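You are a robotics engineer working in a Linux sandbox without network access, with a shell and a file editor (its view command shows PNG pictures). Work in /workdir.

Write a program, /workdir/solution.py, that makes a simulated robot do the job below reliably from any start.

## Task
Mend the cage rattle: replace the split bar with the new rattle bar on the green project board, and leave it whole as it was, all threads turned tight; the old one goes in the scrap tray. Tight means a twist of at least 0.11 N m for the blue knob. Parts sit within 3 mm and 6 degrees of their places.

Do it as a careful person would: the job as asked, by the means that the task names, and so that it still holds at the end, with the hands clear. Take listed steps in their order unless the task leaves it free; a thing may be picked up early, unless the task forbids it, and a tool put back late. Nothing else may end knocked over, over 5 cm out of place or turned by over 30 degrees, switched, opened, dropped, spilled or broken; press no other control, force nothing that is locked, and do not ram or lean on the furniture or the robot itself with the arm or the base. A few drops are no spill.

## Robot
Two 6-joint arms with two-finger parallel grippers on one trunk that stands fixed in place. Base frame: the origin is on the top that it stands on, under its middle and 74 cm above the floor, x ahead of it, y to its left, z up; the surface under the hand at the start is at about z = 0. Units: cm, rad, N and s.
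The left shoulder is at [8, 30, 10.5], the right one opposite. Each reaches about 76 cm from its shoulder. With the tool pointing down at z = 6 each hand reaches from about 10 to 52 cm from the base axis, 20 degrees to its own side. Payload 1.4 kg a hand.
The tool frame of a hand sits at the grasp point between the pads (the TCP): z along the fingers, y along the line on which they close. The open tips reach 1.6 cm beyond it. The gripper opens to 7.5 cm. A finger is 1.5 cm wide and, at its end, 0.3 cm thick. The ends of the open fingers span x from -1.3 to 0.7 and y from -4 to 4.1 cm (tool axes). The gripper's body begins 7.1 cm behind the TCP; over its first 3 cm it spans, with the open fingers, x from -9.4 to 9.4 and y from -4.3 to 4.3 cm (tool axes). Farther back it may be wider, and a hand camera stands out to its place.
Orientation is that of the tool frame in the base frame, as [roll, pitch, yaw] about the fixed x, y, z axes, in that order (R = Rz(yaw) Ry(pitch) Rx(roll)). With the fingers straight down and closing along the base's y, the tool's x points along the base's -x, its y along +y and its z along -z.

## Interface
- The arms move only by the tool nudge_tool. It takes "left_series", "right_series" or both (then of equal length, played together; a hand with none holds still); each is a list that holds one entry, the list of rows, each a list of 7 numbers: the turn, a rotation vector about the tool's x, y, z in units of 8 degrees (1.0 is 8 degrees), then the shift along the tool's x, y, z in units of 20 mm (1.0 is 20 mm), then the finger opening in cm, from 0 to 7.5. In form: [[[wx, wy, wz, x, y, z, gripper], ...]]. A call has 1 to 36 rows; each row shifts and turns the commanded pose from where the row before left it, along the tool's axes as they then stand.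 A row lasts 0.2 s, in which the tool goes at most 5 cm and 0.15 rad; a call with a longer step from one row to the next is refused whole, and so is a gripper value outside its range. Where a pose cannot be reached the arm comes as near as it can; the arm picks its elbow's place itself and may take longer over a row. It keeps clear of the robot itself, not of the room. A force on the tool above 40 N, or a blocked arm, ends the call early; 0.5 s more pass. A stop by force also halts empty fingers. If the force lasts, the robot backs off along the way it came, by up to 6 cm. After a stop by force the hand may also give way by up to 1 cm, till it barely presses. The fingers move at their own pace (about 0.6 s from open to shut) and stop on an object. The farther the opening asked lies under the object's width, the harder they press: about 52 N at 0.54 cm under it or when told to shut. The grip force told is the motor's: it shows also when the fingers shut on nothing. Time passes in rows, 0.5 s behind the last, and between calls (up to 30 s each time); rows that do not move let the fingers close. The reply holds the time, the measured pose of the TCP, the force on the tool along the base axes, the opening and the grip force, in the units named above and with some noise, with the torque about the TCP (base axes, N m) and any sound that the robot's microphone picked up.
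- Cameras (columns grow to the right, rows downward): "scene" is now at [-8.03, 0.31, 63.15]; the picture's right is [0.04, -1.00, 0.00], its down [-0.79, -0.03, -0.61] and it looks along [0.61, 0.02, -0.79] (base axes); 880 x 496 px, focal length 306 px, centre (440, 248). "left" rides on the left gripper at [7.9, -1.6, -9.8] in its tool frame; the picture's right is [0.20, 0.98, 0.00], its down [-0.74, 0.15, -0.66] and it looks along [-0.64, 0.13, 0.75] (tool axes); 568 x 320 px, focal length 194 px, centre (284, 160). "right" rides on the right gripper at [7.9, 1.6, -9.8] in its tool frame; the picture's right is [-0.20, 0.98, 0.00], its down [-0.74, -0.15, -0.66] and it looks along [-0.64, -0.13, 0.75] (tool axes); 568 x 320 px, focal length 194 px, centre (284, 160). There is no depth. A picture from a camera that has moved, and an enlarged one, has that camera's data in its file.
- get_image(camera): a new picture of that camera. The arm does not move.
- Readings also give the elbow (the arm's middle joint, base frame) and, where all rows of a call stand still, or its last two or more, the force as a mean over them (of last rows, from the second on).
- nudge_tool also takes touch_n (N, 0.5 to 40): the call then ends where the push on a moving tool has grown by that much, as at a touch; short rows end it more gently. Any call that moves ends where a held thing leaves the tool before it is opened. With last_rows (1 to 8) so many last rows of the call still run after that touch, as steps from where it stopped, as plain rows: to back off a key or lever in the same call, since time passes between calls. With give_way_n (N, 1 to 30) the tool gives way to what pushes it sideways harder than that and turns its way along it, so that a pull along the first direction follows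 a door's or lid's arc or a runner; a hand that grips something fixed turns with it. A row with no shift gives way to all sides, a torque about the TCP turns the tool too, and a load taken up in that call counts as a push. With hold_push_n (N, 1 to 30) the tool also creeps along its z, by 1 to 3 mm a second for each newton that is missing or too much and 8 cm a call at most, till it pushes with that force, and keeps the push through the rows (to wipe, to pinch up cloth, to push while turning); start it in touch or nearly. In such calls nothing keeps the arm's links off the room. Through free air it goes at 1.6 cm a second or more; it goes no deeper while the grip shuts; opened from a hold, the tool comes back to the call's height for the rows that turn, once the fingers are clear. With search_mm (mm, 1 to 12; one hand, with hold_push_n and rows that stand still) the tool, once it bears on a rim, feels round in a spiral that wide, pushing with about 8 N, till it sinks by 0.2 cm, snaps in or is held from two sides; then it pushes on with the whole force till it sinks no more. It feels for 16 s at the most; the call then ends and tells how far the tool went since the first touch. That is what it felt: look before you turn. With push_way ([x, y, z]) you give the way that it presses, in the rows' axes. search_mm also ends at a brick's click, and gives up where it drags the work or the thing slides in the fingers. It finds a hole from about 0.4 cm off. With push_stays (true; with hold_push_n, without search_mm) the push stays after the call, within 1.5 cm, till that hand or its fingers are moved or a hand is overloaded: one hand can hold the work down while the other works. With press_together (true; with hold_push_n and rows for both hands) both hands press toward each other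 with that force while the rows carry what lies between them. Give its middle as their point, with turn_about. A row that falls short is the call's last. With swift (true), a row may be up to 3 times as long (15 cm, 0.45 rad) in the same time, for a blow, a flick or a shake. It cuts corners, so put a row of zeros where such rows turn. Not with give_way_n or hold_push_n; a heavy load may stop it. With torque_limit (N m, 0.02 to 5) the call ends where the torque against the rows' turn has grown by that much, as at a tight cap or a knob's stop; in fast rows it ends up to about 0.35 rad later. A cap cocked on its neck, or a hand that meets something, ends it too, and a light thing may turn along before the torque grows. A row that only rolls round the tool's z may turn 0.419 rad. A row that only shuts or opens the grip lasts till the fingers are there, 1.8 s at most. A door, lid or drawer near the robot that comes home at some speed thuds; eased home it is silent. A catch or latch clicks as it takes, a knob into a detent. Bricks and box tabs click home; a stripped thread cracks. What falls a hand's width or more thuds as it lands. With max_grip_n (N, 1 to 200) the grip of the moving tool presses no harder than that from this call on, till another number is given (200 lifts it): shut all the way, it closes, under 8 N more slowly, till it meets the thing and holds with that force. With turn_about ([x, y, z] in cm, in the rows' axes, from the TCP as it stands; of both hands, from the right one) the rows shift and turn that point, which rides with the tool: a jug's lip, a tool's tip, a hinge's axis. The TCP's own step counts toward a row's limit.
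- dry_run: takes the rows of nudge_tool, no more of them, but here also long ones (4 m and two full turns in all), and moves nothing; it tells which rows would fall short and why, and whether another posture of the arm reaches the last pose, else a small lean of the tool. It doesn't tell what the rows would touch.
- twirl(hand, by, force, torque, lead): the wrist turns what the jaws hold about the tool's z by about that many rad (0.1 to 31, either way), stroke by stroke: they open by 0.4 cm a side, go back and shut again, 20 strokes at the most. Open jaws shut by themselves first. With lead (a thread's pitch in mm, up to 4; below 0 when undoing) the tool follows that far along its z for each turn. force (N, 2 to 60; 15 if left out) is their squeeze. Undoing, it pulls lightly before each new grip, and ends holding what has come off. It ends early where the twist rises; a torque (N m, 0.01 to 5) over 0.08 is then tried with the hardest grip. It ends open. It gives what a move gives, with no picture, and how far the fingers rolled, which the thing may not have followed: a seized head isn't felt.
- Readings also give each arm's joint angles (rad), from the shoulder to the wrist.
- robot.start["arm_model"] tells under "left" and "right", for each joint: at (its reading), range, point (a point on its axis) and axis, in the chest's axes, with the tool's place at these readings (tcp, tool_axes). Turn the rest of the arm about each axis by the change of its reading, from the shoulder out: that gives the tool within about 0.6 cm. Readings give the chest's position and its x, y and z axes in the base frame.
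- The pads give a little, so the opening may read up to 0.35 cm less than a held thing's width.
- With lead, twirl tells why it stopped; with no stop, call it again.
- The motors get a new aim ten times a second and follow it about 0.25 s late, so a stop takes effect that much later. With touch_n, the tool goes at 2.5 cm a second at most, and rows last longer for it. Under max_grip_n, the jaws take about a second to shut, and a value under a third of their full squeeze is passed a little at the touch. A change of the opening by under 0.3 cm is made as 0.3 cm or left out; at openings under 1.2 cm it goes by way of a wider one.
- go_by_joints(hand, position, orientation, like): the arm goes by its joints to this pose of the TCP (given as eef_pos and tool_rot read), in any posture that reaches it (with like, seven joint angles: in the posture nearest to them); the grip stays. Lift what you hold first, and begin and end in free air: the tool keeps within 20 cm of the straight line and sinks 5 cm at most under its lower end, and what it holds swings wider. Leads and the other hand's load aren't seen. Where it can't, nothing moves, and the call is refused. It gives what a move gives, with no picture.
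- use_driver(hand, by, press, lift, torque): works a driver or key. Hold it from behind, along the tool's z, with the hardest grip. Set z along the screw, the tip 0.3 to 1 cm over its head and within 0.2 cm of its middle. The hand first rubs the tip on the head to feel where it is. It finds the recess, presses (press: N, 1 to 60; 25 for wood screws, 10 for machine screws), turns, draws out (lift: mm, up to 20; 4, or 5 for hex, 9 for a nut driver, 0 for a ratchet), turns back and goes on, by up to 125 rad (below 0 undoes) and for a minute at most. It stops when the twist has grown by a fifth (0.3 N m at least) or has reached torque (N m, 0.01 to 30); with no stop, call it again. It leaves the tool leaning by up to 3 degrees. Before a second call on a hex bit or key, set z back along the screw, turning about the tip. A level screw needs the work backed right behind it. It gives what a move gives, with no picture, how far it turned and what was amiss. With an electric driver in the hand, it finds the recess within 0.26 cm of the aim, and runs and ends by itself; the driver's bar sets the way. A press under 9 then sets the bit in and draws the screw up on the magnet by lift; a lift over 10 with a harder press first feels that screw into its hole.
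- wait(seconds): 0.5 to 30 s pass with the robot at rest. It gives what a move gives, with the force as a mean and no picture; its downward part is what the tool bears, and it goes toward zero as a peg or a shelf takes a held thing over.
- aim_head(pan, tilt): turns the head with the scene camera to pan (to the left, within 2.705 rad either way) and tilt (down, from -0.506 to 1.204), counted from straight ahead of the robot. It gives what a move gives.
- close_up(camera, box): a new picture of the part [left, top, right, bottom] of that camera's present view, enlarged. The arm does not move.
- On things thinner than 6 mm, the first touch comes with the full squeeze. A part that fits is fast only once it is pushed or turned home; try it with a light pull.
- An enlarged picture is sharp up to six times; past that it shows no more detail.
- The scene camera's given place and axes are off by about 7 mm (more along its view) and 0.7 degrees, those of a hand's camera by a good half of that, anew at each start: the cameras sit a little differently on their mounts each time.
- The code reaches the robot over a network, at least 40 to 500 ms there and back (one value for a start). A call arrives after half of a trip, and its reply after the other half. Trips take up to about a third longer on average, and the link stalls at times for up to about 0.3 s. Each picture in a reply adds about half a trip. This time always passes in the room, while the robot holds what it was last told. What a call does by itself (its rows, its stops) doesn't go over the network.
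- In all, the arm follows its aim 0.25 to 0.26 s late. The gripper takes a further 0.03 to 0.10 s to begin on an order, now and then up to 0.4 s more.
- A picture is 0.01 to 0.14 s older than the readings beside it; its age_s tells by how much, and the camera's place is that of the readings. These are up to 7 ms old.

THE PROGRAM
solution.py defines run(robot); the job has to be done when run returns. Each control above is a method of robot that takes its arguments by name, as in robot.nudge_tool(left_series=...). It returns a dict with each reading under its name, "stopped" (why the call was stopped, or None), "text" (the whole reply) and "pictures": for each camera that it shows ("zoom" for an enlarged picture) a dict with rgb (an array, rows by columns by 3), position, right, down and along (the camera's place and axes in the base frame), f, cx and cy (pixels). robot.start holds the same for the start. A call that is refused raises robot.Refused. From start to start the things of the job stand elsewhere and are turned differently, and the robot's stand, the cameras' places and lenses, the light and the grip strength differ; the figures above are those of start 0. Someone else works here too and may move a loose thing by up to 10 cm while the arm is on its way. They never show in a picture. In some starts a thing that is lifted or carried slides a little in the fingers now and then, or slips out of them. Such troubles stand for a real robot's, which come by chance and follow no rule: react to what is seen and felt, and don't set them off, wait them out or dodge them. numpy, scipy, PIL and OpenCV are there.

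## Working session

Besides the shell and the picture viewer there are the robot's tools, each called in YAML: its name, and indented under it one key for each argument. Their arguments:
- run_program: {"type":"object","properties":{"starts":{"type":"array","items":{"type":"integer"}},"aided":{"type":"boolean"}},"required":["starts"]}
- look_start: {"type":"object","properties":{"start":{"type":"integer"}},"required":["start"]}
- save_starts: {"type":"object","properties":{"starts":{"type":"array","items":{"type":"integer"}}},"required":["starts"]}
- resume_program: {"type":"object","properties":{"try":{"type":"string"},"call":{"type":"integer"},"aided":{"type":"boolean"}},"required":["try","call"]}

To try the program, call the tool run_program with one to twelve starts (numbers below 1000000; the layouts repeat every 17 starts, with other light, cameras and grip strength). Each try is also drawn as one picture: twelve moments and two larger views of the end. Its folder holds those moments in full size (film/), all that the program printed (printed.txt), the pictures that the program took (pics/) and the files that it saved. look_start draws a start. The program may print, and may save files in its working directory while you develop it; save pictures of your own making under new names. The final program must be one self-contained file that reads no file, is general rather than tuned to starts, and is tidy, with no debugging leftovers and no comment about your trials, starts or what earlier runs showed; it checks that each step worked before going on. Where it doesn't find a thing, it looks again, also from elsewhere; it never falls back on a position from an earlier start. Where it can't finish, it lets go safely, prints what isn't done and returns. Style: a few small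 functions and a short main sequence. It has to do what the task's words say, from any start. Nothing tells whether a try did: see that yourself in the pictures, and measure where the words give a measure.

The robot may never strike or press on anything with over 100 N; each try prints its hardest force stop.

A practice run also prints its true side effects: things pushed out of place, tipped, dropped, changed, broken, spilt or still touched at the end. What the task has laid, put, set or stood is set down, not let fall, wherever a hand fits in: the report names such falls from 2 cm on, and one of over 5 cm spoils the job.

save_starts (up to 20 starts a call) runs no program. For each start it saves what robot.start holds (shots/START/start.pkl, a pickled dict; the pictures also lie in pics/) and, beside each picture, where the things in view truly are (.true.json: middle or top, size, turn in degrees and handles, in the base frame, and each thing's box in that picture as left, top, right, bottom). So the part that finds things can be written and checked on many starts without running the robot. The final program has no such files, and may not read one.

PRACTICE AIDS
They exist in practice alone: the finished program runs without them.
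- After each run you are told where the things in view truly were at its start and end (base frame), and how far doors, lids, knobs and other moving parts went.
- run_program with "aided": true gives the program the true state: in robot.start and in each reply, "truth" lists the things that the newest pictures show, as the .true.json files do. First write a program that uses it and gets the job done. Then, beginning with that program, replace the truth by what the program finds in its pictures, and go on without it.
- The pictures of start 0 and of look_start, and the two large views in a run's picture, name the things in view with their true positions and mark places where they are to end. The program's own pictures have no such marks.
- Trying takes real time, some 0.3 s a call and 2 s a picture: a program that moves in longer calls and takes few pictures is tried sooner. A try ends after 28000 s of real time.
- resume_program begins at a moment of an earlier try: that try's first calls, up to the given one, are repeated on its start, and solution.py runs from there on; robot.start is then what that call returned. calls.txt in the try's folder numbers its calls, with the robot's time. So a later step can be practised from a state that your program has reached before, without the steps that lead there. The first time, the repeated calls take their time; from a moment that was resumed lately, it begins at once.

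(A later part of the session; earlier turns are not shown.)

```bash
cd /workdir; cat dev/core.py dev/dbg.py; cat dev/build.sh dev/snug.py
```

```text
import collections
import copy
import itertools

import cv2
import numpy as np
from scipy.ndimage import gaussian_filter1d, map_coordinates
from scipy.optimize import least_squares
from scipy.spatial.transform import Rotation

UP = np.array([0.0, 0.0, 1.0])

# Sizes of the things in cm; heights count from the table.
BOARD_Z = 0.8
BOARD_HALF = np.array([13.0, 22.0])
GRID_STEP, GRID_COUNT = np.array([4.915, 4.957]), np.array([2, 4])
PLAY = np.array([0.001, 0.003, 0.0, 0.002, 0.008, 0.009, 0.009])
STIFFNESS = np.array([300.0, 300.0, 300.0, 300.0, 11.0, 11.0, 11.0])
FINGERTIP = np.array([0.65, 3.985, 1.56])


class Trouble(Exception):
    """A step did not work."""


# ---------------------------------------------------------------- geometry

def turn(vector):
    return Rotation.from_rotvec(vector).as_matrix()


def turn_of(matrix):
    return Rotation.from_matrix(matrix).as_rotvec()


def heading(angle):
    return np.array([np.cos(angle), np.sin(angle), 0.0])


def bearing(vector):
    return float(np.arctan2(vector[1], vector[0]))


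def wrap(angle, period=2 * np.pi):
    return (angle + period / 2) % period - period / 2


def unit(vector):
    return vector / np.linalg.norm(vector, axis=-1, keepdims=True)


def at(point, z):
    return np.array([point[0], point[1], z], float)


def flat(vector):
    return float(np.hypot(vector[0], vector[1]))


def pointing_down(yaw, lean=0.0):
    """Tool axes: closing line level, camera looking along yaw, fingers leaning that way."""
    return turn(yaw * UP) @ turn([0, -lean, 0]) @ np.diag([-1.0, 1.0, -1.0])


class View:
    """A picture and the pose of the camera that took it."""

    def __init__(self, picture):
        self.rgb, self.f, self.tones = picture["rgb"], picture["f"], {}
        self.middle = np.array([picture["cx"], picture["cy"]], float)
        self.eye = np.array(picture["position"], float)
        u, _, v = np.linalg.svd(np.array([picture["right"], picture["down"], picture["along"]]).T)
        self.axes = u @ v

    def posed(self, eye, axes):
        other = copy.copy(self)
        other.eye, other.axes = eye, axes
        return other

    def moved(self, change, pivot):
        rotation = turn(change[3:])
        return self.posed(pivot + rotation @ (self.eye - pivot) + change[:3], rotation @ self.axes)

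    def pixels(self, points):
        local = (np.asarray(points, float) - self.eye) @ self.axes
        return self.middle + self.f * local[..., :2] / np.maximum(local[..., 2:], 1e-3)

    def scale(self, point):
        """Pixels to the cm at that point."""
        return self.f / max((point - self.eye) @ self.axes[:, 2], 5.0)

    def rays(self, pixels):
        xy = (np.asarray(pixels, float) - self.middle) / self.f
        return xy @ self.axes[:, :2].T + self.axes[:, 2]

    def ground(self, pixels, z):
        rays = self.rays(pixels)
        return self.eye + rays * ((z - self.eye[2]) / np.minimum(rays[..., 2:], -1e-3))

    def box(self, point, half_width):
        height, width = self.rgb.shape[:2]
        half = np.array([1.0, height / width]) * min(half_width, width / 2)
        centre = np.clip(self.pixels(point), half, [width, height] - half)
        return [int(round(x)) for x in (*(centre - half), *(centre + half))]


# ---------------------------------------------------------------- the board's grid

def greenness(rgb):
    """How much greener than red each spot is; zero where it is not green at all."""
    red, green, blue = np.moveaxis(cv2.medianBlur(rgb, 7).astype(np.float32) + 2, -1, 0)
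    return np.log(green / red) * (green > 1.06 * np.maximum(red, blue)) * (green > 24)


def board_points(view):
    """Points of the table's plane that show the board's deep green rather than the table's pale one."""
    green = greenness(view.rgb)[::3, ::3]
    points = view.ground(np.moveaxis(np.indices(green.shape)[::-1], 0, -1) * 3.0 + 0.5, BOARD_Z)
    green = np.uint8(400 * np.minimum(green, 0.6)) * (np.linalg.norm(points, axis=-1) < 75)
    level = cv2.threshold(np.r_[green[green > 0], np.uint8(40)], 0, 1, cv2.THRESH_OTSU)[0]
    deep = cv2.morphologyEx(np.uint8(green > level), cv2.MORPH_OPEN, np.ones((2, 2), np.uint8))
    _, labels = cv2.connectedComponents(deep)
    return points[labels == np.argmax(np.bincount(labels.ravel(), minlength=2)[1:]) + 1]


def grid_marks(view):
    """Points on the thin pale lines of the board, with the lines' normals."""
    background = cv2.medianBlur(view.rgb, 9)
    inside = cv2.erode(np.uint8(greenness(background) > 0.25), np.ones((7, 7), np.uint8)) > 0
    grey = cv2.GaussianBlur(view.rgb.mean(2).astype(np.float32), (0, 0), 1.0)
    gx, gy = cv2.Sobel(grey, -1, 1, 0) / 8, cv2.Sobel(grey, -1, 0, 1) / 8
    xx, xy, yy = (cv2.Sobel(grey, -1, i, 2 - i) / 4 for i in (2, 1, 0))
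    bend = (xx + yy) / 2 - np.hypot((xx - yy) / 2, xy)
    angle = 0.5 * np.arctan2(2 * xy, xx - yy) + np.pi / 2
    normal = np.dstack([np.cos(angle), np.sin(angle)])
    offset = -(gx * normal[..., 0] + gy * normal[..., 1]) / np.minimum(bend, -1e-3)
    found = inside & (bend < -1.3) & (np.abs(offset) < 0.55) & (grey > background.mean(2) + 3)
    marks = np.argwhere(found)[:, ::-1] + 0.5 + offset[found, None] * normal[found]
    steep = view.rays(marks)[:, 2] < -0.2
    return marks[steep], normal[found][steep]


class Board:
    """The project board. Its printed grid ties all cameras to one frame."""

    def __init__(self, centre, yaw):
        self.centre, self.axes = at(centre, BOARD_Z), turn(yaw * UP)

    @classmethod
    def seen_in(cls, view):
        """The board as its outline shows it, or None if no whole board is in the picture."""
        points = board_points(view)[:, :2].astype(np.float32)
        if len(points) < 100:
            return None
        centre, size, degrees = cv2.minAreaRect(points)
        if np.abs(np.sort(size) - 2 * BOARD_HALF).max() > 3:
            return None
        return cls(centre, wrap(np.radians(degrees + 90 * (size[0] > size[1])), np.pi))

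    def local(self, points):
        return ((points - self.centre) @ self.axes)[..., :2]

    def world(self, xy):
        return self.centre + np.asarray(xy, float) @ self.axes[:, :2].T

    def holds(self, points, margin=0.0):
        return (np.abs(self.local(points)) < BOARD_HALF - margin).all(-1)

    def misses(self, view, marks, normals):
        """How many pixels each mark lies off the nearest grid line of its direction."""
        here, along, across = (self.local(view.ground(marks + step, BOARD_Z))
                               for step in (0, normals[:, ::-1] * [1, -1], normals))
        row, axis = np.arange(len(marks)), np.argmin(np.abs(along - here), axis=1)
        value = here[row, axis]
        line = np.clip(np.round(value / GRID_STEP[axis]), -GRID_COUNT[axis], GRID_COUNT[axis]) * GRID_STEP[axis]
        miss = (value - line) / np.maximum(np.abs(across - here)[row, axis], 1e-3)
        return np.where(np.abs(here[row, 1 - axis]) > BOARD_HALF[1 - axis] - 0.4, 30.0, miss)

    def register(self, view, pivot, wide=False):
        """The view with its camera moved so that the grid fits, or None."""
        marks, normals = grid_marks(view)
        if len(marks) < 200:
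            return None
        scale = np.array([1, 1, 1, 0.05, 0.05, 0.05])
        few = slice(None, None, max(1, len(marks) // 400))
        green = view.pixels(board_points(view))

        def settle(shift):
            change = prior = np.r_[shift, 0, 0, 0.0]
            for width in (8.0, 3.0, 1.0):
                change = least_squares(
                    lambda x: np.r_[self.misses(view.moved(x, pivot), marks[few], normals[few]), (x - prior) / scale],
                    change, loss="cauchy", f_scale=width, x_scale=scale, max_nfev=10).x
            return change

        def merit(change):
            moved = view.moved(change, pivot)
            spill = np.sum(~self.holds(moved.ground(green, BOARD_Z), -0.7)) / max(len(green), 1)
            return np.mean(np.abs(self.misses(moved, marks, normals)) < 1) - min(3 * spill, 0.3 + spill / 10)

        steps = (-1.7, 0.0, 1.7) if wide else (0.0,)
        change = max((settle([x, y, 0]) for x in steps for y in steps), key=merit)
        cells = [change + np.r_[self.axes[:, :2] @ (GRID_STEP * [x, y]), 0, 0, 0] for x in (-1, 0, 1) for y in (-1, 0, 1)]
        change = max(cells, key=lambda x: merit(x) - 0.01 * np.linalg.norm(x[:3]))
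        change = least_squares(lambda x: self.misses(view.moved(x, pivot), marks, normals),
                               change, loss="cauchy", f_scale=0.4, x_scale=scale).x
        LOG('  register', change[:3], np.degrees(change[3:]), len(marks), round(merit(change), 2))
        if merit(change) > 0.55 and np.linalg.norm(change[3:]) < 0.25:
            return view.moved(change, pivot)
        return None if wide else self.register(view, pivot, wide=True)


# ---------------------------------------------------------------- the arms

def fingertip_pixel(view, guess):
    """The end of the dark finger that comes up from the bottom of the picture near guess."""
    height, width = view.rgb.shape[:2]
    left, top = np.maximum(guess - [80, 90], 0).astype(int)
    right, bottom = np.minimum(guess + [80, 90], [width, height]).astype(int)
    light = cv2.GaussianBlur(view.rgb.max(2).astype(np.float32), (0, 0), 0.7)[top:bottom, left:right]
    dark = light < 0.5 * (np.percentile(light, 3) + np.percentile(light, 70))
    _, labels = cv2.connectedComponents(dark.astype(np.uint8))
    rows, columns = np.nonzero(labels == np.argmax(np.bincount(labels[-1], minlength=2)[1:]) + 1)
    if len(rows) < 200 or not 4 < rows.min() < len(light) - 8:
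        return None
    column = columns[rows < rows.min() + 5].mean()
    profile = light[rows.min() - 4:rows.min() + 6, int(round(column))]
    row = rows.min() - 4 + np.sum((profile - profile[-1]) / max(profile[0] - profile[-1], 1.0))
    return np.array([left + column + 0.5, top + row])


class Arm:
    """One arm. Poses are true ones: the readings, set right by what its camera last saw of the grid."""

    def __init__(self, robot, hand, readings):
        self.robot, self.hand, self.reply = robot, hand, readings
        self.model = robot.start["arm_model"][hand]
        self.chest = np.array(robot.start["chest position"])
        self.base = at(self.chest + self.model["point"][0], 0.0)
        self.opening = 7.5
        self.shift, self.twist, self.mount = np.zeros(3), np.eye(3), np.zeros(3)
        self.aimed, self.located, self.grip = self.angles, False, None

    def reading(self, name):
        return np.array(self.reply[f"{self.hand}_{name}"], float)

    @property
    def read_axes(self):
        return Rotation.from_euler("xyz", self.reading("tool_rot")).as_matrix()

    @property
    def tcp(self):
        return self.reading("eef_pos") + self.shift

    @property
    def axes(self):
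        return self.twist @ self.read_axes

    @property
    def width(self):
        return float(self.reading("grip_width"))

    @property
    def load(self):
        """The thing in the hand, where it is now."""
        return self.grip.posed(self.tcp + self.axes @ self.grip.place, self.axes @ self.grip.axes)

    def hold(self, thing):
        self.grip = thing.posed((thing.place - self.tcp) @ self.axes, self.axes.T @ thing.axes)

    def facing(self, point):
        return bearing(point - self.base)

    def forward(self, angles):
        """Tool position, axes and Jacobian at these joint angles."""
        rotation, offset, joints = np.eye(3), self.chest.copy(), []
        for angle, zero, point, axis in zip(angles, *(self.model[key] for key in ("at", "point", "axis"))):
            joints.append((rotation @ point + offset, rotation @ axis))
            step = cv2.Rodrigues(np.array(axis) * (angle - zero))[0]
            rotation, offset = rotation @ step, offset + rotation @ (point - step @ point)
        tcp = rotation @ self.model["tcp"] + offset
        points, axes = np.array(joints).transpose(1, 0, 2)
        return tcp, rotation @ np.array(self.model["tool_axes"]).T, np.hstack([np.cross(axes, tcp - points), axes]).T

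    def solve(self, tcp, axes, angles=None):
        """Joint angles for a pose, whatever their ranges; None if the arm is too short."""
        tcp, axes = tcp - self.shift, self.twist.T @ axes
        if angles is None:
            angles, aim = np.array(self.model["at"]), self.facing(tcp)
            angles[0] += aim * self.model["axis"][0][2]
            angles[6] += wrap(bearing(axes[:, 1]) - np.pi / 2 - aim) * np.sign(self.model["axis"][6][2])
        for _ in range(30):
            here, facing, jacobian = self.forward(angles)
            error = np.r_[tcp - here, 20 * turn_of(axes @ facing.T)]
            if np.abs(error).max() < 0.003:
                return angles
            step = np.linalg.pinv(jacobian) @ (error / [1, 1, 1, 20, 20, 20])
            angles = angles + step * min(1.0, 0.4 / np.abs(step).max())
        return None

    def slack(self, tcp, axes):
        """How far (rad) the nearest joint stays from its end in this pose; below zero if out of reach."""
        angles = self.solve(tcp, axes)
        if angles is None:
            return -1.0
        low, high = np.array(self.model["range"]).T
        return float(np.minimum(angles - low, high - angles)[high > low].min())

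    def eased(self, tcp, axes):
        """The pose, leaning outward as far as it takes to spare the wrist."""
        hinge = np.cross(heading(self.facing(tcp)), UP)
        leaning = (turn(lean * hinge) @ axes for lean in np.arange(0, 0.9, 0.08))
        return tcp, next((other for other in leaning if self.slack(tcp, other) > 0.06), axes)

    @property
    def angles(self):
        return self.solve(self.tcp, self.axes, self.reading("joint angles"))

    def aim(self, aims, step=2.5, swing=0.13, rest=0, **options):
        """Leads the motors' aim through these joint angles."""
        rows = []
        for first, second in zip([self.aimed] + aims, aims):
            (p, a), (q, b) = self.forward(first)[:2], self.forward(second)[:2]
            way, spin = a.T @ (q - p), turn_of(a.T @ b)
            count = int(np.ceil(max(1, np.linalg.norm(way) / step, np.linalg.norm(spin) / swing)))
            rows += [[*(spin / count / np.radians(8)), *(turn(-spin * k / count) @ way / count / 2), self.opening]
                     for k in range(count)]
        stopped = self.play(rows + [[0] * 6 + [self.opening]] * rest, **options)
        self.aimed = self.angles if stopped else aims[-1]
        return stopped

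    def follow(self, poses, step=2.5, swing=0.12, **options):
        """Moves through poses, aiming each joint ahead by its play; tells why it stopped early, if it did."""
        here, facing, path = self.tcp, self.axes, [self.angles]
        for tcp, axes in poses:
            way, spin = tcp - here, turn_of(facing.T @ axes)
            count = int(np.ceil(max(1, np.linalg.norm(way) / step, np.linalg.norm(spin) / swing)))
            for share in np.arange(1, count + 1) / count:
                path.append(self.solve(here + share * way, facing @ turn(share * spin), path[-1]))
                if path[-1] is None:
                    raise Trouble(f"the {self.hand} arm cannot reach that far")
            here, facing = tcp, axes
        aims, lag, anchor = [], np.clip(self.aimed - path[0], -PLAY, PLAY), path[0]
        for angles in path[1:]:
            moving = np.abs(angles - anchor) > 0.002
            lag, anchor = np.where(moving, PLAY * np.sign(angles - anchor), lag), np.where(moving, angles, anchor)
            aims += [angles + lag] if aims else [path[0] + lag, angles + lag]
        stopped = self.aim(aims, step + 0.8, swing + 0.025, **options)
        self.aimed = np.clip(self.aimed, self.angles - PLAY, self.angles + PLAY)
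        return stopped

    def nudge(self, point, goal, within=0.08, tries=4):
        """Brings a point that rides with the tool to a goal close by, correcting what friction leaves over."""
        local, axes = (point - self.tcp) @ self.axes, self.axes
        for _ in range(tries):
            miss = goal - self.tcp - self.axes @ local
            LOG('      nudge', miss)
            if np.linalg.norm(miss * [1, 1, 0.5]) < within:
                break
            self.go([(goal - 0.15 * miss - axes @ local, axes)], step=0.5)

    def slide(self, goal, stride=0.3, force=7.0):
        """Takes the load straight up or down to goal in short steps; False if something holds it back."""
        axes, sense = self.axes, np.sign(goal[2] - self.load.place[2])
        for _ in range(40):
            miss = goal - self.load.place
            LOG('      slide', miss)
            if miss[2] * sense < 0.08:
                return True
            way = np.r_[0.7 * miss[:2], np.clip(miss[2], -stride, stride)]
            self.go([(self.load.place + way - axes @ self.grip.place, axes)], step=0.6)
            if -sense * self.reading("contact_force")[2] > force:
                break
        return False

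    def press(self, force, offset=0.0):
        """Bears with this force (N, base axes) on what the tool touches, offset cm beyond its TCP."""
        for _ in range(6):
            missing = force + self.reading("contact_force")
            if missing @ unit(force) < 2:
                return True
            missing *= min(1.0, 10 / np.linalg.norm(missing))
            torques = self.forward(self.angles)[2].T @ np.r_[missing, np.cross(offset * self.axes[:, 2], missing)] / 100
            if self.aim([self.aimed + torques / STIFFNESS], swing=0.05, rest=3):
                break
        return False

    def play(self, rows, **options):
        for first in range(0, len(rows), 36):
            series = [[[float(x) for x in row] for row in rows[first:first + 36]]]
            self.reply.update(self.robot.nudge_tool(**{f"{self.hand}_series": series}, **options))
            TRACE(self, options)
            if self.reply["stopped"]:
                return self.reply["stopped"]
            if "out of reach" in self.reply["text"]:
                return "out of reach"
        return None

    def fingers(self, opening, **options):
        self.opening = opening
        self.play([[0] * 6 + [opening]], **options)

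    def as_read(self, picture):
        """The view of a hand picture with the camera's place on the gripper and the arm's error put right."""
        view = View(picture)
        eye = self.tcp + self.twist @ (view.eye - self.reading("eef_pos")) + self.axes @ self.mount
        return view.posed(eye, self.twist @ view.axes)

    def picture(self):
        self.reply.update(self.robot.get_image(camera=self.hand))
        return self.as_read(self.reply["pictures"][self.hand])

    def close_up(self, view, point, half_width):
        box = view.box(point, half_width)
        return self.as_read(self.robot.close_up(camera=self.hand, box=box)["pictures"]["zoom"])

    def find_fingers(self):
        """Measures from the open fingertips where the camera truly sits on the gripper."""
        tips = self.tcp + (FINGERTIP * [[1, -1, 1], [1, 1, 1]]) @ self.axes.T
        view = self.close_up(self.picture(), tips.mean(0), 100)
        seen = [fingertip_pixel(view, guess) for guess in view.pixels(tips)]
        if any(pixel is None for pixel in seen):
            return False
        fit = least_squares(lambda x: (view.pixels(tips - self.axes @ x) - seen).ravel(), np.zeros(3))
        LOG('mount', self.hand, fit.x, fit.fun)
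        if np.abs(fit.fun).max() > 4 or np.linalg.norm(fit.x) > 3:
            return False
        self.mount = self.mount + fit.x
        return True

    def locate(self, board):
        """Takes a picture and learns from the grid in it where the hand truly is."""
        view = self.picture()
        true = board.register(view, self.tcp, wide=not self.located)
        if true is None:
            return None
        correction = true.axes @ view.axes.T
        self.shift = self.shift + true.eye + correction @ (self.tcp - view.eye) - self.tcp
        self.twist, self.located = turn(turn_of(correction @ self.twist)), True
        return true

    def go(self, poses, **options):
        """Moves through poses in free air."""
        stopped = self.follow(poses, **{"rest": 1, **options})
        if stopped:
            raise Trouble(f"the {self.hand} arm was stopped on its way ({stopped})")

np.set_printoptions(precision=2, suppress=True, linewidth=250)
def LOG(*a):
    with open('log.txt','a') as f: print(*a,file=f)
def TRACE(s,options):
    r=s.reply
    extra=[l[:400] for l in r['text'].split('\n') if not l.startswith(('left_','right_','chest','head','t:')) and 'joints allow' not in l]
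    A=s.axes
    LOG(s.hand[0],'t',r.get('t'),'p',s.tcp,'yaw %.0f'%np.degrees(bearing(A[:,1])-np.pi/2),'z',A[:2,2],'F',s.reading('contact_force'),'M',s.reading('moment'),'w',s.width,s.reading('finger_force'),{k:v for k,v in options.items() if k!='push_way'} or '',r['stopped'] or '',extra or '','oF',r[('right' if s.hand=='left' else 'left')+'_contact_force'])
def TRUTH(robot,tag=''):
    r=robot.get_image(camera='scene')
    out={}
    for t in r.get('truth',[]):
        if t['name'] in('pink t-shirt','rattle scrap','green project board'): continue
        out.setdefault(t['name'],[]).append(t)
    LOG('TRUTH',tag,'; '.join(f"{t['name'].replace('rattle ','')} {t['centre']} y{t['yaw']:.0f} t{t['tilt']}" for v in out.values() for t in v))
    return out
import pickle, base64, io
RESUME=None
class Counting:
    def __init__(s,robot,n=0):
        s._r=robot;s.n=n;s.start=robot.start;s.Refused=robot.Refused
    def __getattr__(s,k):
        f=getattr(s._r,k)
        def g(**kw):
            s.n+=1
            return f(**kw)
        return g
def SAVE(robot,name,state):
    class P(pickle.Pickler):
        def persistent_id(s,o):
            if o is robot: return 'robot'
            if isinstance(o,type) and globals().get(o.__name__) is o: return 'cls:'+o.__name__
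            if isinstance(o,np.ndarray) and o.ndim==3 and o.dtype==np.uint8: return ('img',o.shape)
            if o is FOOT: return 'cls:FOOT'
            if isinstance(o,dict) and 'pictures' in o: o['pictures']={}
    with open(f'ck_{name}.pkl','wb') as f: P(f).dump((robot.n,state))
    LOG('CHECKPOINT',name,robot.n)
def LOAD(robot):
    class U(pickle.Unpickler):
        def persistent_load(s,k): return robot if k=='robot' else (np.zeros(k[1],np.uint8) if k[0]=='img' else k[1]) if isinstance(k,tuple) else globals()[k[4:]]
    robot.n,state=U(io.BytesIO(base64.b64decode(RESUME))).load()
    return state
def T(robot,tag='',names=None):
    r=robot.get_image(camera='scene')
    ts=[t for t in r.get('truth',[]) if names is None and t['name'] not in('pink t-shirt','rattle scrap','green project board') or names and t['name'] in names]
    b=[t for t in r.get('truth',[]) if t['name']=='green project board']
    off=BENCH[0].board.centre-at(b[0]['centre'],0.8) if b and BENCH else 0
    LOG('TRUTH',tag,'; '.join(f"{t['name'].replace('rattle ','')} {np.array(t['centre'])+off} y{t['yaw']:.0f} t{t['tilt']}" for t in ts))
    return {t['name']:t for t in ts}
BENCH=[]
KN = ('blue knob', 'rattle top', 'rattle foot')
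def DEBUG(robot,bench,steps):
    if RESUME:
        bench=LOAD(robot); steps=steps[bench.done:]
    BENCH.append(bench)
    return bench,steps
def DONE(bench,steps):
    bench.done=len(STEPS)-len(steps); name=STEPS[bench.done-1].__name__
    T(bench.robot,name); SAVE(bench.robot,name,bench)
#!/bin/bash
# build.sh "files" [checkpoint]
cd /workdir/dev; cat $1 > ../solution.py
if [ -n "$2" ]; then echo "RESUME='$(base64 -w0 ../runs/$2)'" >> ../solution.py; fi
python3 -m py_compile ../solution.py
import re,sys
for run in sys.argv[1:]:
    L=open(f'/workdir/runs/{run}/log.txt').read().split('\n')
    out=[];cur='';F=''
    for l in L:
        l=re.sub(r' +',' ',l).replace('[ ','[')
        if l.startswith('l t'): F=re.search(r'F \[([^]]*)\]',l)[1].split()[2]
        if l.startswith('RISE'): cur="R"+l.split()[-1]+" r"+l.split()[-2]
        if l.startswith('TRUTH stroke'):
            g=lambda n:re.search(n+r' \[([^]]*)\] y(-?\d+) t(\d+)',l)
            k,t,f=g('knob'),g('top'),g('foot')
            if k and t and f: cur+=f' k{(int(k[2])-int(f[2]))%360} top{(int(t[2])-int(f[2])+36)%72-36} foot{f[2]}'
            out.append(cur)
        if l.startswith('SNUG'): out[-1]+=f' {l.split()[1]}({round(float(F))})'
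    print('==',run); print('\n'.join(o for o in out[-int(14):] if '(' in o or o is out[-1]))
```

```bash
cd /workdir; cat dev/bench.py; cat dev/see.py
```

```text
# ---------------------------------------------------------------- the bench: what stands where, and ways round it

ON_BOARD = (1, 1, 0, 0, 0, 0.15)


def hand_points(opening):
    """Points on the gripper's skin, in tool axes."""
    rim = np.array([(0.65, -7), (0.65, 1.6), (-0.5, 1.6), (-2, 0), (-4, -2), (-6.5, -3.9), (-9.4, -5.2)])
    rim = np.vstack([np.linspace(a, b, int(np.linalg.norm(b - a) / 0.5) + 2) for a, b in zip(rim, rim[1:])])
    thick = np.interp(rim[:, 1], [-4.3, -1, 1.6], [2.0, 0.7, 0.3])
    plates = [np.c_[rim[:, 0], side * (opening / 2 + share * thick), rim[:, 1]] for side in (-1, 1) for share in (0, 1)]
    body = [(x, y, z) for x in np.linspace(-9.4, 10, 11) for y in np.linspace(-4.3, 4.3, 5) for z in (-7.1, -11)]
    return np.vstack([*plates, body])


def clearance(points, cylinders):
    x, y, radius, bottom, top = np.array(cylinders).T[..., None]
    beside = np.hypot(points[:, 0] - x, points[:, 1] - y) - radius
    return float(np.maximum(beside, np.maximum(points[:, 2] - top, bottom - points[:, 2])).min())


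def pinching(point, depth, yaw, lean):
    """The pose that has this point between the pads, depth cm beyond the TCP."""
    axes = pointing_down(yaw, lean)
    return point - depth * axes[:, 2], axes


class Bench:
    """The robot and all it knows of the things before it."""

    def __init__(self, robot):
        self.robot, readings = robot, dict(robot.start)
        self.left, self.right = Arm(robot, "left", readings), Arm(robot, "right", readings)
        self.board = self.head = None
        self.foot, self.loose, self.lost, self.gap = FOOT, {}, {}, None
        self.mounted = {k: SEATED_BAR.posed(socket) for k, socket in enumerate(SOCKETS)}
        self.mounted.update(top=TOP.posed(TOP_SEAT * UP), knob=KNOB.posed(KNOB_SEAT * UP))

    def rattle(self, *without):
        """The foot and what is mounted on it, as one thing."""
        parts = [(colour, thing.point(corners)) for key, thing in self.mounted.items() if key not in without
                 for colour, corners in thing.parts]
        return Thing("rattle", self.foot.parts + parts, self.foot.place, self.foot.axes)

    def thing(self, key):
        if key == "rattle":
            return self.rattle()
        if key in self.loose:
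            return self.loose[key]
        return self.mounted[key].posed(self.foot.point(self.mounted[key].place), self.foot.axes @ self.mounted[key].axes)

    def note(self, key, thing):
        """Takes down where a thing was seen."""
        if key == "rattle":
            self.foot = self.foot.posed(thing.place, thing.axes)
        elif key in self.mounted:
            self.mounted[key] = thing.posed((thing.place - self.foot.place) @ self.foot.axes, self.foot.axes.T @ thing.axes)
        else:
            self.loose[key] = thing

    def forget(self, key):
        """Gives a thing and strikes it off the list of what stands on the bench."""
        thing = self.thing(key)
        del (self.loose if key in self.loose else self.mounted)[key]
        return thing

    def others(self, key=None):
        inside = key in self.loose and "tray" in self.loose and self.in_tray(self.loose[key].corners.mean(0))
        return ([thing for name, thing in self.loose.items() if name != key and not (inside and name == "tray")]
                + [self.rattle(key)] * (key != "rattle"))

    def obstacles(self, arm, key=None):
        other = self.right if arm is self.left else self.left
        hand = other.tcp + hand_points(other.width)[::3] @ other.axes.T
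        return ([cylinder for thing in self.others(key) for cylinder in thing.cylinders]
                + [[x, y, 1.0, z - 1, z + 1] for x, y, z in hand])

    def choose(self, arm, options, opening, key=None):
        """Of options, each a cost and poses, the poses that keep best clear of things and of the joints' ends."""
        skin, cylinders, best = hand_points(opening), self.obstacles(arm, key), (-np.inf, None)
        rooms = [min(clearance(tcp + skin @ axes.T, cylinders) for tcp, axes in poses) for _, poses in options]
        merits = [min(room, 1.0, 0.2 * room + 0.6) - cost for room, (cost, _) in zip(rooms, options)]
        for index in np.argsort(merits)[::-1]:
            if merits[index] > best[0] and rooms[index] > 0.1:
                slack = min(arm.slack(*pose) for pose in options[index][1])
                merit = merits[index] - 6 * max(0.0, 0.14 - slack)
                if slack > 0.02 and merit > best[0]:
                    best = merit, options[index][1]
                    note = (round(rooms[index], 2), round(slack, 2), round(options[index][0], 2))  # dbg
        if best[1] is None:
            raise Trouble(f"the {arm.hand} hand has no clear way to the {key or 'rattle'}")
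        LOG('choose', arm.hand, key, note, [(p, round(np.degrees(bearing(a[:, 1])) - 90), round(np.arccos(-a[2, 2]), 2)) for p, a in best[1]])
        return best[1]

    def travel(self, arm, tcp, axes, margin=1.1):
        """Up, across and down to a pose, no higher than it takes to keep the hand and its load clear."""
        skin = hand_points(max(arm.opening, arm.width))
        skin = skin if arm.grip is None else np.vstack([skin, arm.grip.corners[::3]])
        cylinders, spin = self.obstacles(arm) + [[0, 0, 200, -9, 0]], turn_of(axes @ arm.axes.T)
        sweep = np.vstack([at(arm.tcp + share * (tcp - arm.tcp), 0) + skin @ (turn(share * spin) @ arm.axes).T
                           for share in np.linspace(0, 1, 25)])
        heights = np.arange(min(tcp[2], arm.tcp[2]), 24, 0.7)
        height = next((z for z in heights if clearance(sweep + z * UP, cylinders) > margin), 24)
        ends = (arm.tcp, arm.axes), (tcp, axes)
        LOG('travel', arm.hand, arm.tcp, tcp, round(height, 1))
        arm.go([arm.eased(at(point, max(height, point[2])), facing) for point, facing in ends] + [(tcp, axes)])

    def rest(self, arm):
        """Takes the hand aside, out of the scene camera's view of the board."""
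        side = np.sign(arm.base[1])
        self.travel(arm, arm.base + [27, side * 2, 15], pointing_down(0.3 * side, 0.1))

    def scene(self, point, half_width):
        """An enlarged picture of the scene camera that spans half_width cm to each side of the point."""
        box = self.head.box(point, half_width * self.head.scale(point))
        return View(self.robot.close_up(camera="scene", box=box)["pictures"]["zoom"]).posed(self.head.eye, self.head.axes)

    def find_board(self):
        for pan, tilt in ((0, 0.95), (0.4, 0.95), (-0.4, 0.95), (0, 0.7), (0, 1.2)):
            self.robot.aim_head(pan=pan, tilt=tilt)
            self.head = View(self.robot.get_image(camera="scene")["pictures"]["scene"])
            board = Board.seen_in(self.head)
            true = board and board.register(self.scene(board.centre, 36), board.centre, wide=True)
            if true:
                error = at(self.head.ground(self.head.posed(true.eye, true.axes).pixels(board.centre), BOARD_Z) - board.centre, 0)
                self.board = Board(board.centre + error, bearing(board.axes[:, 0]))
                self.head = self.head.posed(true.eye + error, true.axes)
                return
        raise Trouble("the green board is not to be seen")

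    def floor(self, places):
        """The places, each at the height of what lies there: table, board, tray or the rattle's top."""
        places = np.c_[places[:, :2], BOARD_Z * self.board.holds(places)]
        if "tray" in self.loose:
            places[self.in_tray(places), 2] = self.loose["tray"].place[2] + TRAY_FLOOR
        if "top" in self.mounted:
            on_top = np.linalg.norm((places - self.foot.place)[:, :2], axis=1) < 3.7
            places[on_top, 2] = self.thing("top").place[2] + FOOT_TOP
        return places

    def in_tray(self, points):
        tray = self.loose["tray"]
        return (np.abs((points - tray.place) @ tray.axes)[..., :2] < TRAY_HALF).all(-1)

    def guesses(self, key, thing, others):
        """Where and how a thing may be, from a picture of the whole board."""
        view = self.scene(self.board.centre, 38)
        view = self.board.register(view, self.board.centre) or view
        self.head = self.head.posed(view.eye, view.axes)
        places = patch(self.board.centre, BOARD_HALF + 9, 0.6 if key == "tray" else 0.3)
        upright, lying = turn(thing.yaw * UP), turn([0, np.pi / 2, 0])
        if key in ("rattle", "tray"):
            places[:, 2] *= self.board.holds(places)
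            thing = search(thing, view, places, np.arange(0, 3.14, 0.15) if key == "tray" else [0.0], others)
            if key == "rattle":
                half = np.pi / 5 if self.gap is None or {self.gap, "split bar"} & set(self.mounted) else np.pi
                thing = search(thing, self.scene(thing.corners.mean(0), 17), patch(thing.place, 0.25), np.arange(-half, half, 0.1))
            return [thing]
        if "block" not in self.loose:
            return [search(thing, view, places, others=others)]
        places = self.floor(places)
        if key == "top":
            homes = [thing.posed(self.foot.point((TOP_SEAT + rise) * UP), upright) for rise in (0, 1.1)]
            return homes + [search(thing.posed(thing.place, upright), view, places, others=others)]
        if key == "knob":
            return [KNOB.posed(self.foot.point((KNOB_SEAT + 0.6) * UP)), search(KNOB, view, places, others=others),
                    search(KNOB.posed(thing.place, lying), view, places + 1.42 * UP, np.arange(0, 6.28, 0.35), others)]
        homes = [SPARE_BAR.posed(self.loose["block"].place)] * (key == "new bar")
        homes += [SEATED_BAR.posed(self.foot.point(SOCKETS[self.gap]))] if self.gap is not None else []
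        bars = [search(BAR, view, places, others=others),
                search(BAR.posed(thing.place, lying), view, places + 0.5 * UP, np.arange(0, 3.14, 0.09), others)]
        return [bar.named(key) for bar in homes + bars]

    def find(self, key, model=None):
        """Looks for a thing with the scene camera: where it was, then all over, then with the hands aside."""
        last = self.thing(key) if model is None else model
        others = [other for other in self.others(key) if other.name != "tray"]
        for attempt in range(model is not None, 3):
            if attempt == 2:
                for arm in (self.left, self.right):
                    self.rest(arm)
            fits = [fit(guess, [self.scene(guess.corners.mean(0), 17)], ON_BOARD, others)
                    for guess in (self.guesses(key, last, others) if attempt else [last])]
            for thing, share in fits: LOG('find', key, attempt, thing.place, 'yaw %.1f' % np.degrees(thing.yaw), thing.axes[:, 2], round(share, 2))
            thing, share = max(fits, key=lambda pair: pair[1])
            if share > 0.55:
                self.note(key, thing)
                return thing
        raise Trouble(f"the {key} is not to be seen")

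    def look(self, *arms):
        """What these hands' cameras see, tied to the board's grid; enlarged where the rattle is far from a watching hand."""
        views = []
        for arm in arms:
            view, middle = arm.locate(self.board), self.foot.place + 5 * UP
            if view is not None and arm is not arms[0] and view.scale(middle) < 11:
                view = arm.close_up(view, middle, 13 * view.scale(middle))
            views += [view] * (view is not None)
        return views

    def refresh(self, key, views, freedom=ON_BOARD, least=0.35):
        """Fits a thing to the views near where it was; False if they do not show it there."""
        loads = [arm.load for arm in (self.left, self.right) if arm.grip is not None]
        before = self.thing(key)
        thing, share = fit(before, views, freedom, self.others(key) + loads) if views else (None, 0.0)
        if views: LOG('  refresh', key, thing.place, 'd', thing.place - before.place, 'yaw %.1f tilt %.1f share %.2f' % (np.degrees(bearing(thing.axes[:, 0])), np.degrees(thing.tilt), share))
        if share > least:
            self.note(key, thing)
        return share > least

    def approach(self, arm, key, plan):
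        """Goes to the first pose that plan picks and sees that the thing is still there; gives the poses anew."""
        whole = "rattle" if key in self.mounted else key
        for _ in range(4):
            place, poses = self.thing(whole).place, plan()
            self.travel(arm, *poses[0])
            if self.refresh(whole, self.look(arm)) and flat(self.thing(whole).place - place) < 1:
                return [(tcp + self.thing(whole).place - place, axes) for tcp, axes in poses]
            self.rest(arm)
            self.find(whole)
        raise Trouble(f"the {arm.hand} hand does not see the {whole}")


# ---------------------------------------------------------------- finding things by their outlines

def tone(view, colour):
    """A picture that is brighter on this colour than on what lies around it, whatever the light."""
    if colour not in view.tones:
        red, green, blue = np.moveaxis(cv2.GaussianBlur(view.rgb.astype(np.float32), (0, 0), 0.8), -1, 0) + 6
        warm = (red - green) / (red + green) + (red - blue) / (red + blue)
        view.tones.update(wood=np.minimum(warm, 0.6) * 1.2, orange=np.maximum(warm, 0.2) * 2.5,
                          blue=(2 * blue - red - green) / (blue + (red + green) / 2) * 1.2,
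                          white=np.log(np.minimum(red, blue)) * 0.8)
    return view.tones[colour]


def sample(image, pixels):
    return map_coordinates(image, np.moveaxis(pixels[..., ::-1] - 0.5, -1, 0), order=1, cval=np.nan)


def lathe(profile, offset=(0, 0, 0)):
    """The corner points of a turned part, from its (radius, height) pairs."""
    return np.array([radius * heading(angle) + z * UP + offset
                     for radius, z in profile for angle in np.arange(40) * np.pi / 20])


class Thing:
    """A rigid thing made of convex parts, each a colour and corner points. Parts without colour only hide others."""

    def __init__(self, name, parts, place=(0, 0, 0), axes=np.eye(3)):
        self.name, self.parts = name, parts
        self.place, self.axes = np.array(place, float), axes

    def posed(self, place, axes=None):
        return Thing(self.name, self.parts, place, self.axes if axes is None else axes)

    def named(self, name):
        return Thing(name, self.parts, self.place, self.axes)

    def point(self, local):
        return self.place + np.asarray(local, float) @ self.axes.T

    @property
    def corners(self):
        return self.point(np.vstack([corners for _, corners in self.parts]))

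    @property
    def cylinders(self):
        """Upright cylinders round the parts: x, y, radius, bottom and top."""
        parts = [self.point(corners) for _, corners in self.parts]
        return [[*part.mean(0)[:2], np.linalg.norm((part - part.mean(0))[:, :2], axis=1).max(),
                 part[:, 2].min(), part[:, 2].max()] for part in parts]

    @property
    def yaw(self):
        return bearing(self.axes[:, 0])

    @property
    def tilt(self):
        return float(np.arccos(np.clip(self.axes[2, 2], -1, 1)))

    def outline(self, view, others=(), spacing=0.2):
        """For each coloured part: points on its outline that nothing hides, with their normals in the picture."""
        hulls = []
        for thing in (self, *others):
            for colour, corners in thing.parts:
                points = thing.point(corners)
                pixels = view.pixels(points)
                loop = cv2.convexHull(pixels.astype(np.float32), returnPoints=False)[:, 0]
                edges = np.roll(pixels[loop], -1, 0) - pixels[loop]
                hulls.append((colour, points[np.r_[loop, loop[0]]], pixels[loop], unit(edges[:, ::-1] * [1, -1]),
                              points[:, 2].min(), points[:, 2].max()))
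        for own in hulls[:len(self.parts)]:
            colour, loop, _, normals, bottom, _ = own
            if colour is None:
                continue
            length = np.r_[0, np.cumsum(np.linalg.norm(np.diff(loop, axis=0), axis=1))]
            marks = np.arange(0.01, length[-1], spacing)
            points = np.array([np.interp(marks, length, loop[:, k]) for k in range(3)]).T
            pixels, free = view.pixels(points), np.ones(len(points), bool)
            for other in hulls:
                behind = other[5] < bottom + 1.2 and other[4] < bottom and other[0] != colour
                if other is not own and not behind:
                    outside = ((pixels[:, None] - other[2]) * other[3]).sum(-1).max(1)
                    free &= outside > 0.15 * view.scale(self.place)
            yield colour, points[free], normals[np.searchsorted(length, marks) - 1][free]


def edges_near(view, thing, others, reach):
    """Where the picture shows the thing's outline within reach (cm): points, normals, pixels and strengths."""
    found, scale = [np.zeros((0, 8))], view.scale(thing.place)
    stride = max(0.5, 0.02 * scale)
    steps = np.arange(-round(reach * scale / stride) - 3, round(reach * scale / stride) + 4) * stride
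    for colour, points, normals in thing.outline(view, others):
        pixels = view.pixels(points)
        line = pixels[:, None] + steps[:, None] * normals[:, None]
        profile = sample(tone(view, colour), line)
        inside = np.isfinite(profile).all(1)
        fall = gaussian_filter1d(-profile[inside], 2.0, axis=1, order=1, mode="nearest") * 8
        best = np.argmax(fall * np.exp(-0.5 * (steps / steps[-1]) ** 2), axis=1)
        colours = np.dstack([sample(view.rgb[..., k].astype(np.float32), line[inside]) for k in range(3)])
        slope = np.gradient(colours, axis=1) * (np.abs(np.arange(len(steps)) - best[:, None]) <= 4)[..., None]
        weights = np.maximum(np.einsum("nsk,nk->ns", slope, slope.sum(1)), 0.1) ** 2
        seen = pixels[inside] + (weights @ steps / weights.sum(1))[:, None] * normals[inside]
        strength = np.clip(fall[np.arange(len(best)), best] * 2.5 - 0.25, 0, 1)
        found.append(np.c_[points[inside], normals[inside], seen, strength])
    return np.split(np.vstack(found), [3, 5, 7], axis=1)


def fit(thing, views, freedom, others=(), reach=0.6):
    """The thing moved so that its outline fits the views, and the share of the outline that is seen there.

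    freedom tells how far it may be expected to be off: along x, y, z (cm) and about these axes (rad).
    """
    start, change, freedom = thing, np.zeros(6), np.array(freedom, float)

    def moved(x):
        return start.posed(start.place + x[:3] * freedom[:3], turn(x[3:] * freedom[3:]) @ start.axes)

    def misses(x):
        now = moved(x)
        return np.concatenate([((view.pixels(now.point(local)) - seen) * normals).sum(1) / view.scale(start.place)
                               for view, local, normals, seen in matches])

    for width in np.geomspace(reach, 0.15, 5):
        edges = [edges_near(view, thing, others, width) for view in views]
        matches = [(view, (points - thing.place) @ thing.axes, normals, seen)
                   for view, (points, normals, seen, _) in zip(views, edges)]
        strength = np.concatenate([edge[3][:, 0] for edge in edges])
        for _ in range(3):
            miss = misses(change)
            weight = strength / (1 + (miss / (0.3 * width)) ** 2) / 0.15 ** 2
            slope = np.array([misses(change + 0.001 * step) - miss for step in np.eye(6)]) * 1000
            change = change - np.linalg.solve(slope * weight @ slope.T + np.eye(6), slope * weight @ miss + change)
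        thing = moved(change)
    share = np.sum((np.abs(misses(change)) < 0.1) * strength) / max(len(strength), 20)
    return thing, float(share)


def search(thing, view, places, yaws=(0.0,), others=()):
    """The thing at the one of these places and turns where the view, the others left out, shows its outline best."""
    best, gap = (-np.inf, thing), 0.22 * view.scale(places.mean(0))
    taken = np.zeros(view.rgb.shape[:2], np.float32)
    for other in others:
        for _, corners in other.parts:
            cv2.fillConvexPoly(taken, cv2.convexHull(np.int32(view.pixels(other.point(corners)))), np.nan)
    for yaw in yaws:
        model = thing.posed(places.mean(0), turn(yaw * UP) @ thing.axes)
        scores = []
        for colour, points, normals in model.outline(view, spacing=0.6):
            pixels = view.pixels(points - model.place + places[:, None])
            inner, outer = (sample(tone(view, colour) + taken, pixels + side * gap * normals) for side in (-1, 1))
            scores.append(np.clip(np.nan_to_num(inner - outer), -0.6, 0.6))
        score = np.hstack(scores).mean(1)
        if score.max() > best[0]:
            best = score.max(), model.posed(places[np.argmax(score)])
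    return best[1]


def patch(centre, half, step=0.25):
    """Places on a level grid round centre."""
    xs, ys = (np.arange(-h, h + 0.01, step) for h in np.broadcast_to(half, 2))
    return centre + np.array([[x, y, 0.0] for x in xs for y in ys])


FOOT_TOP, TOP_SEAT, KNOB_SEAT, POST_END, BAR_LENGTH = 1.4, 6.5, 9.2, 9.9, 7.2
TRAY_FLOOR, TRAY_HALF = 0.4, np.array([5.3, 4.8])
SOCKETS = np.array([2.7 * heading(k * 2 * np.pi / 5) + 0.4 * UP for k in range(5)])
DISC = lathe([(3.62, 0), (3.7, 0.08), (3.7, 1.32), (3.62, 1.4)])
BAR = Thing("bar", [("orange", lathe([(0.42, 0), (0.5, 0.08), (0.5, 7.12), (0.42, BAR_LENGTH)]))])
SEATED_BAR, SPARE_BAR = (Thing("new bar", [("orange", lathe([(0.5, sunk), (0.5, 7.12), (0.42, BAR_LENGTH)]))])
                         for sunk in (1.0, 1.6))
FOOT = Thing("rattle", [("wood", DISC), (None, lathe([(1.1, FOOT_TOP), (1.1, 4.4)])),
                        (None, lathe([(0.3, 4.4), (0.3, POST_END)]))])
TOP = Thing("top", [("wood", DISC), (None, lathe([(1.6, 1.4), (1.6, 2.7)]))])
KNOB = Thing("knob", [("blue", lathe([(1.28, 0), (1.43, 0.6), (1.4, 1.5), (1.15, 1.95), (0.55, 2.17)]))])
BLOCK = Thing("block", [(None, lathe([(2.1, 0), (2.1, 1.6)]))])
TRAY = Thing("tray", [("white", np.vstack([lathe([(0.45, 0), (0.7, 2.2)], [*(TRAY_HALF * [x, y]), 0])
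                                            for x in (-1, 1) for y in (-1, 1)]))])
```

```bash
cd /workdir; for s in 0 1 14; do echo == $s; grep -nE "^(HOLD|TROUBLE|CHECKPOINT)|^RISE" runs/041_start$s/log.txt | awk '/put_top_back/{f=1} f' | cut -c1-110 | tr '\n' ';' | sed 's/RISE//g'; echo; done
```

```text
== 0
677:CHECKPOINT put_top_back 390;747: 2.46 0.559;760: 2.48 0.526;773: 2.49 0.488;786: 2.49 0.457;799: 2.5 0.43;812: 2.5 0.395;826: 2.49 0.36;839: 2.5 0.329;852: 2.19 0.333;854:TROUBLE put_knob_back the right hand has lost its hold on the foot;888:HOLD 2.6351348558764816 [ 3.1  4.3 19.6];900: 2.63 0.326;911: 2.62 0.288;924: 2.61 0.259;937: 2.63 0.221;950: 2.63 0.185;963: 2.64 0.142;976: 2.63 0.098;989: 2.64 0.046;1018: 2.65 0.067;1032: 2.37 0.046;1034:TROUBLE put_knob_back the right hand has lost its hold on the foot;1068:HOLD 2.589446232455302 [-1.6 -1.4 21.1];1080: 2.57 0.051;1107: 2.53 0.036;1136: 2.53 0.037;1165: 2.57 0.029;1194: 2.59 0.017;1223: 2.6 0.007;1248: 2.56 -0.003;1252:CHECKPOINT put_knob_back 723;1260:CHECKPOINT finish 728;
== 1
671:CHECKPOINT put_top_back 388;745: 2.46 0.555;756: 2.17 0.528;758:TROUBLE put_knob_back the right hand has lost its hold on the foot;786:HOLD 2.4642031411419207 [ 4.   2.3 21.1];798: 2.45 0.523;809: 2.45 0.493;822: 2.2 0.492;824:TROUBLE put_knob_back the right hand has lost its hold on the foot;852:HOLD 2.428610392352635 [-0.5  2.1 19.2];864: 2.41 0.491;875: 2.42 0.463;888: 2.16 0.432;890:TROUBLE put_knob_back the right hand has lost its hold on the foot;922:HOLD 2.549102430037247 [ 4.6  3.8 19.4];934: 2.54 0.427;945: 2.53 0.393;958: 2.56 0.363;971: 2.55 0.331;984: 2.31 0.324;986:TROUBLE put_knob_back the right hand has lost its hold on the foot;1015:HOLD 2.50084163630626 [ 0.7  3.1 21.3];1027: 2.49 0.327;1038: 2.2 0.328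;1040:TROUBLE put_knob_back the right hand has lost its hold on the foot;1069:HOLD 2.49612943987748 [-0.5  2.3 20.4];1081: 2.5 0.333;1092: 2.21 0.331;1094:TROUBLE put_knob_back the right hand has lost its hold on the foot;1128:HOLD 2.701954510037092 [-2.5 -1.  24. ];1140: 2.68 0.323;1153: 2.68 0.293;1166: 2.69 0.263;1179: 2.69 0.226;1192: 2.43 0.197;1194:TROUBLE put_knob_back the right hand has lost its hold on the foot;1223:HOLD 2.496099089790958 [ 0.6  1.4 20.5];1235: 2.47 0.207;1248: 2.49 0.172;1259: 2.23 0.169;1261:TROUBLE put_knob_back the right hand has lost its hold on the foot;
== 14
635:CHECKPOINT put_top_back 366;712: 2.5 0.553;726: 2.5 0.525;739: 2.51 0.487;752: 2.53 0.453;766: 2.54 0.421;780: 2.53 0.386;791: 2.22 0.391;793:TROUBLE put_knob_back the right hand has lost its hold on the foot;821:HOLD 2.443729880807737 [-0.3  0.1 19.1];833: 2.44 0.386;844: 2.43 0.35;857: 2.44 0.322;870: 2.45 0.291;881: 2.15 0.257;883:TROUBLE put_knob_back the right hand has lost its hold on the foot;911:HOLD 2.396062546608064 [ 1.3  1.5 20.2];923: 2.37 0.257;934: 2.41 0.226;947: 2.41 0.194;960: 2.14 0.156;962:TROUBLE put_knob_back the right hand has lost its hold on the foot;994:HOLD 2.51677159277263 [ 0.5  1.9 19.9];1006: 2.53 0.158;1017: 2.56 0.114;1028: 2.56 0.058;1058: 2.58 0.053;1088: 2.58 0.044;1117: 2.6 0.04;1147: 2.59 0.039;1176: 2.58 0.029;1205: 2.53 0.012;1224: 2.51 0.018;1228:CHECKPOINT put_knob_back 714;1236:CHECKPOINT finish 719;
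```

```bash
cd /workdir; sed -n '738,760p' runs/041_start1/log.txt | sed -E 's/ +/ /g' | cut -c1-330
```

```text
 slide [ 0. 0. -0.03]
l t 759.7 p [33.7 -3.12 12.41] yaw -110 z [-0.08 -0.31] F [ 3.7 -4.2 1.8] M [0.08 0. 0.01] w 4.44 0.1 oF [0.4, -0.6, 23.2]
l t 765.2 p [33.47 -3.66 12.74] yaw 9 z [0.29 0.04] F [-3.1 5.2 -1.6] M [-0.04 0.04 -0.05] w 4.44 0.1 oF [-1.3, -0.1, 24.4]
 register [0.06 0.3 0.06] [ 2.07 1.52 -0.13] 1419 0.89
 register [ 0. -0. -0.] [-0. 0.01 -0. ] 1682 0.98
 refresh rattle [33.75 -3.3 0.8 ] d [ 0. -0.01 0. ] yaw 2.4 tilt 0.0 share 0.77
 refresh knob [33.75 -3.3 10.55] d [0. 0. 0.] yaw 2.4 tilt 0.0 share 0.98
RISE 2.46 0.555
TRUTH stroke top [33.68 -3.31 8.6 ] y92 t0; blue knob [33.68 -3.31 11.6 ] y-42 t0; foot [33.68 -3.31 5.6 ] y92 t0
 nudge [-0.06 0.02 -0.29]
l t 769.3 p [33.55 -3.37 12.67] yaw 10 z [0.27 0.07] F [-2.9 4.2 -0.2] M [-0.1 -0.02 -0.04] w 2.66 38.8 {'max_grip_n': 40} oF [-1.0, -0.4, 22.3]
l t 776.4 p [33.75 -2.65 12.62] yaw -110 z [-0.06 -0.26] F [1.2 0.5 4.4] M [ 0.04 0.2 -0.05] w 2.66 38.2 {'torque_limit': 0.17} stopped in row 23 (left hand): the torque grew by the amount asked; the commanded pose is now the measured one ['stopped in row 23 (left hand): the torque grew by the amount asked; the commanded pose is
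l t 777.7 p [33.74 -2.66 12.61] yaw -110 z [-0.06 -0.26] F [ 0. 1.7 -0.2] M [ 0.02 0.01 -0.02] w 4.37 0.1 oF [-0.8, -0.4, 6.8]
l t 783.1 p [33.44 -3.4 12.55] yaw 10 z [0.29 0.05] F [-3.7 5. -2.5] M [-0.06 -0.02 -0.03] w 4.37 0.1 oF [0.0, -0.8, 6.3]
 register [-0.05 -0.01 -0.13] [ 0.06 -0.02 0.02] 1400 0.93
 register [-0.44 -0.36 -1.17] [-1.56 1.45 -0.4 ] 1637 0.98
 refresh rattle [33.75 -3.31 0.8 ] d [ 0.01 -0.01 0. ] yaw 2.4 tilt 0.0 share 0.78
 refresh knob [33.75 -3.31 10.53] d [ 0. 0. -0.03] yaw 2.4 tilt 0.0 share 0.98
RISE 2.17 0.528
TRUTH stroke top [33.78 -3.31 8.7 ] y92 t0; blue knob [33.78 -3.31 11.6 ] y-164 t0; foot [33.78 -3.31 5.7 ] y92 t0
TROUBLE put_knob_back the right hand has lost its hold on the foot
TRUTH trouble red ring [33.78 -3.41 3. ] y93 t0; yellow ring [33.78 -3.41 4.5 ] y93 t0; bar [34.48 -0.71 4.8 ] y98 t0; bar [31.48 -1.81 4.8 ] y97 t0; bar [31.68 -4.91 4.8 ] y94 t0; bar [34.68 -5.81 4.8 ] y97 t0; bar [36.38 -3.21 4.8 ] y21 t0; top [33.78 -3.31 8.7 ] y92 t0; blue knob [33.78 -3.31 11.6 ] y-164 t0; split bar [ 33.0
travel left [33.39 -3.41 12.42] [32.99 32. 15. ] 15.9
```

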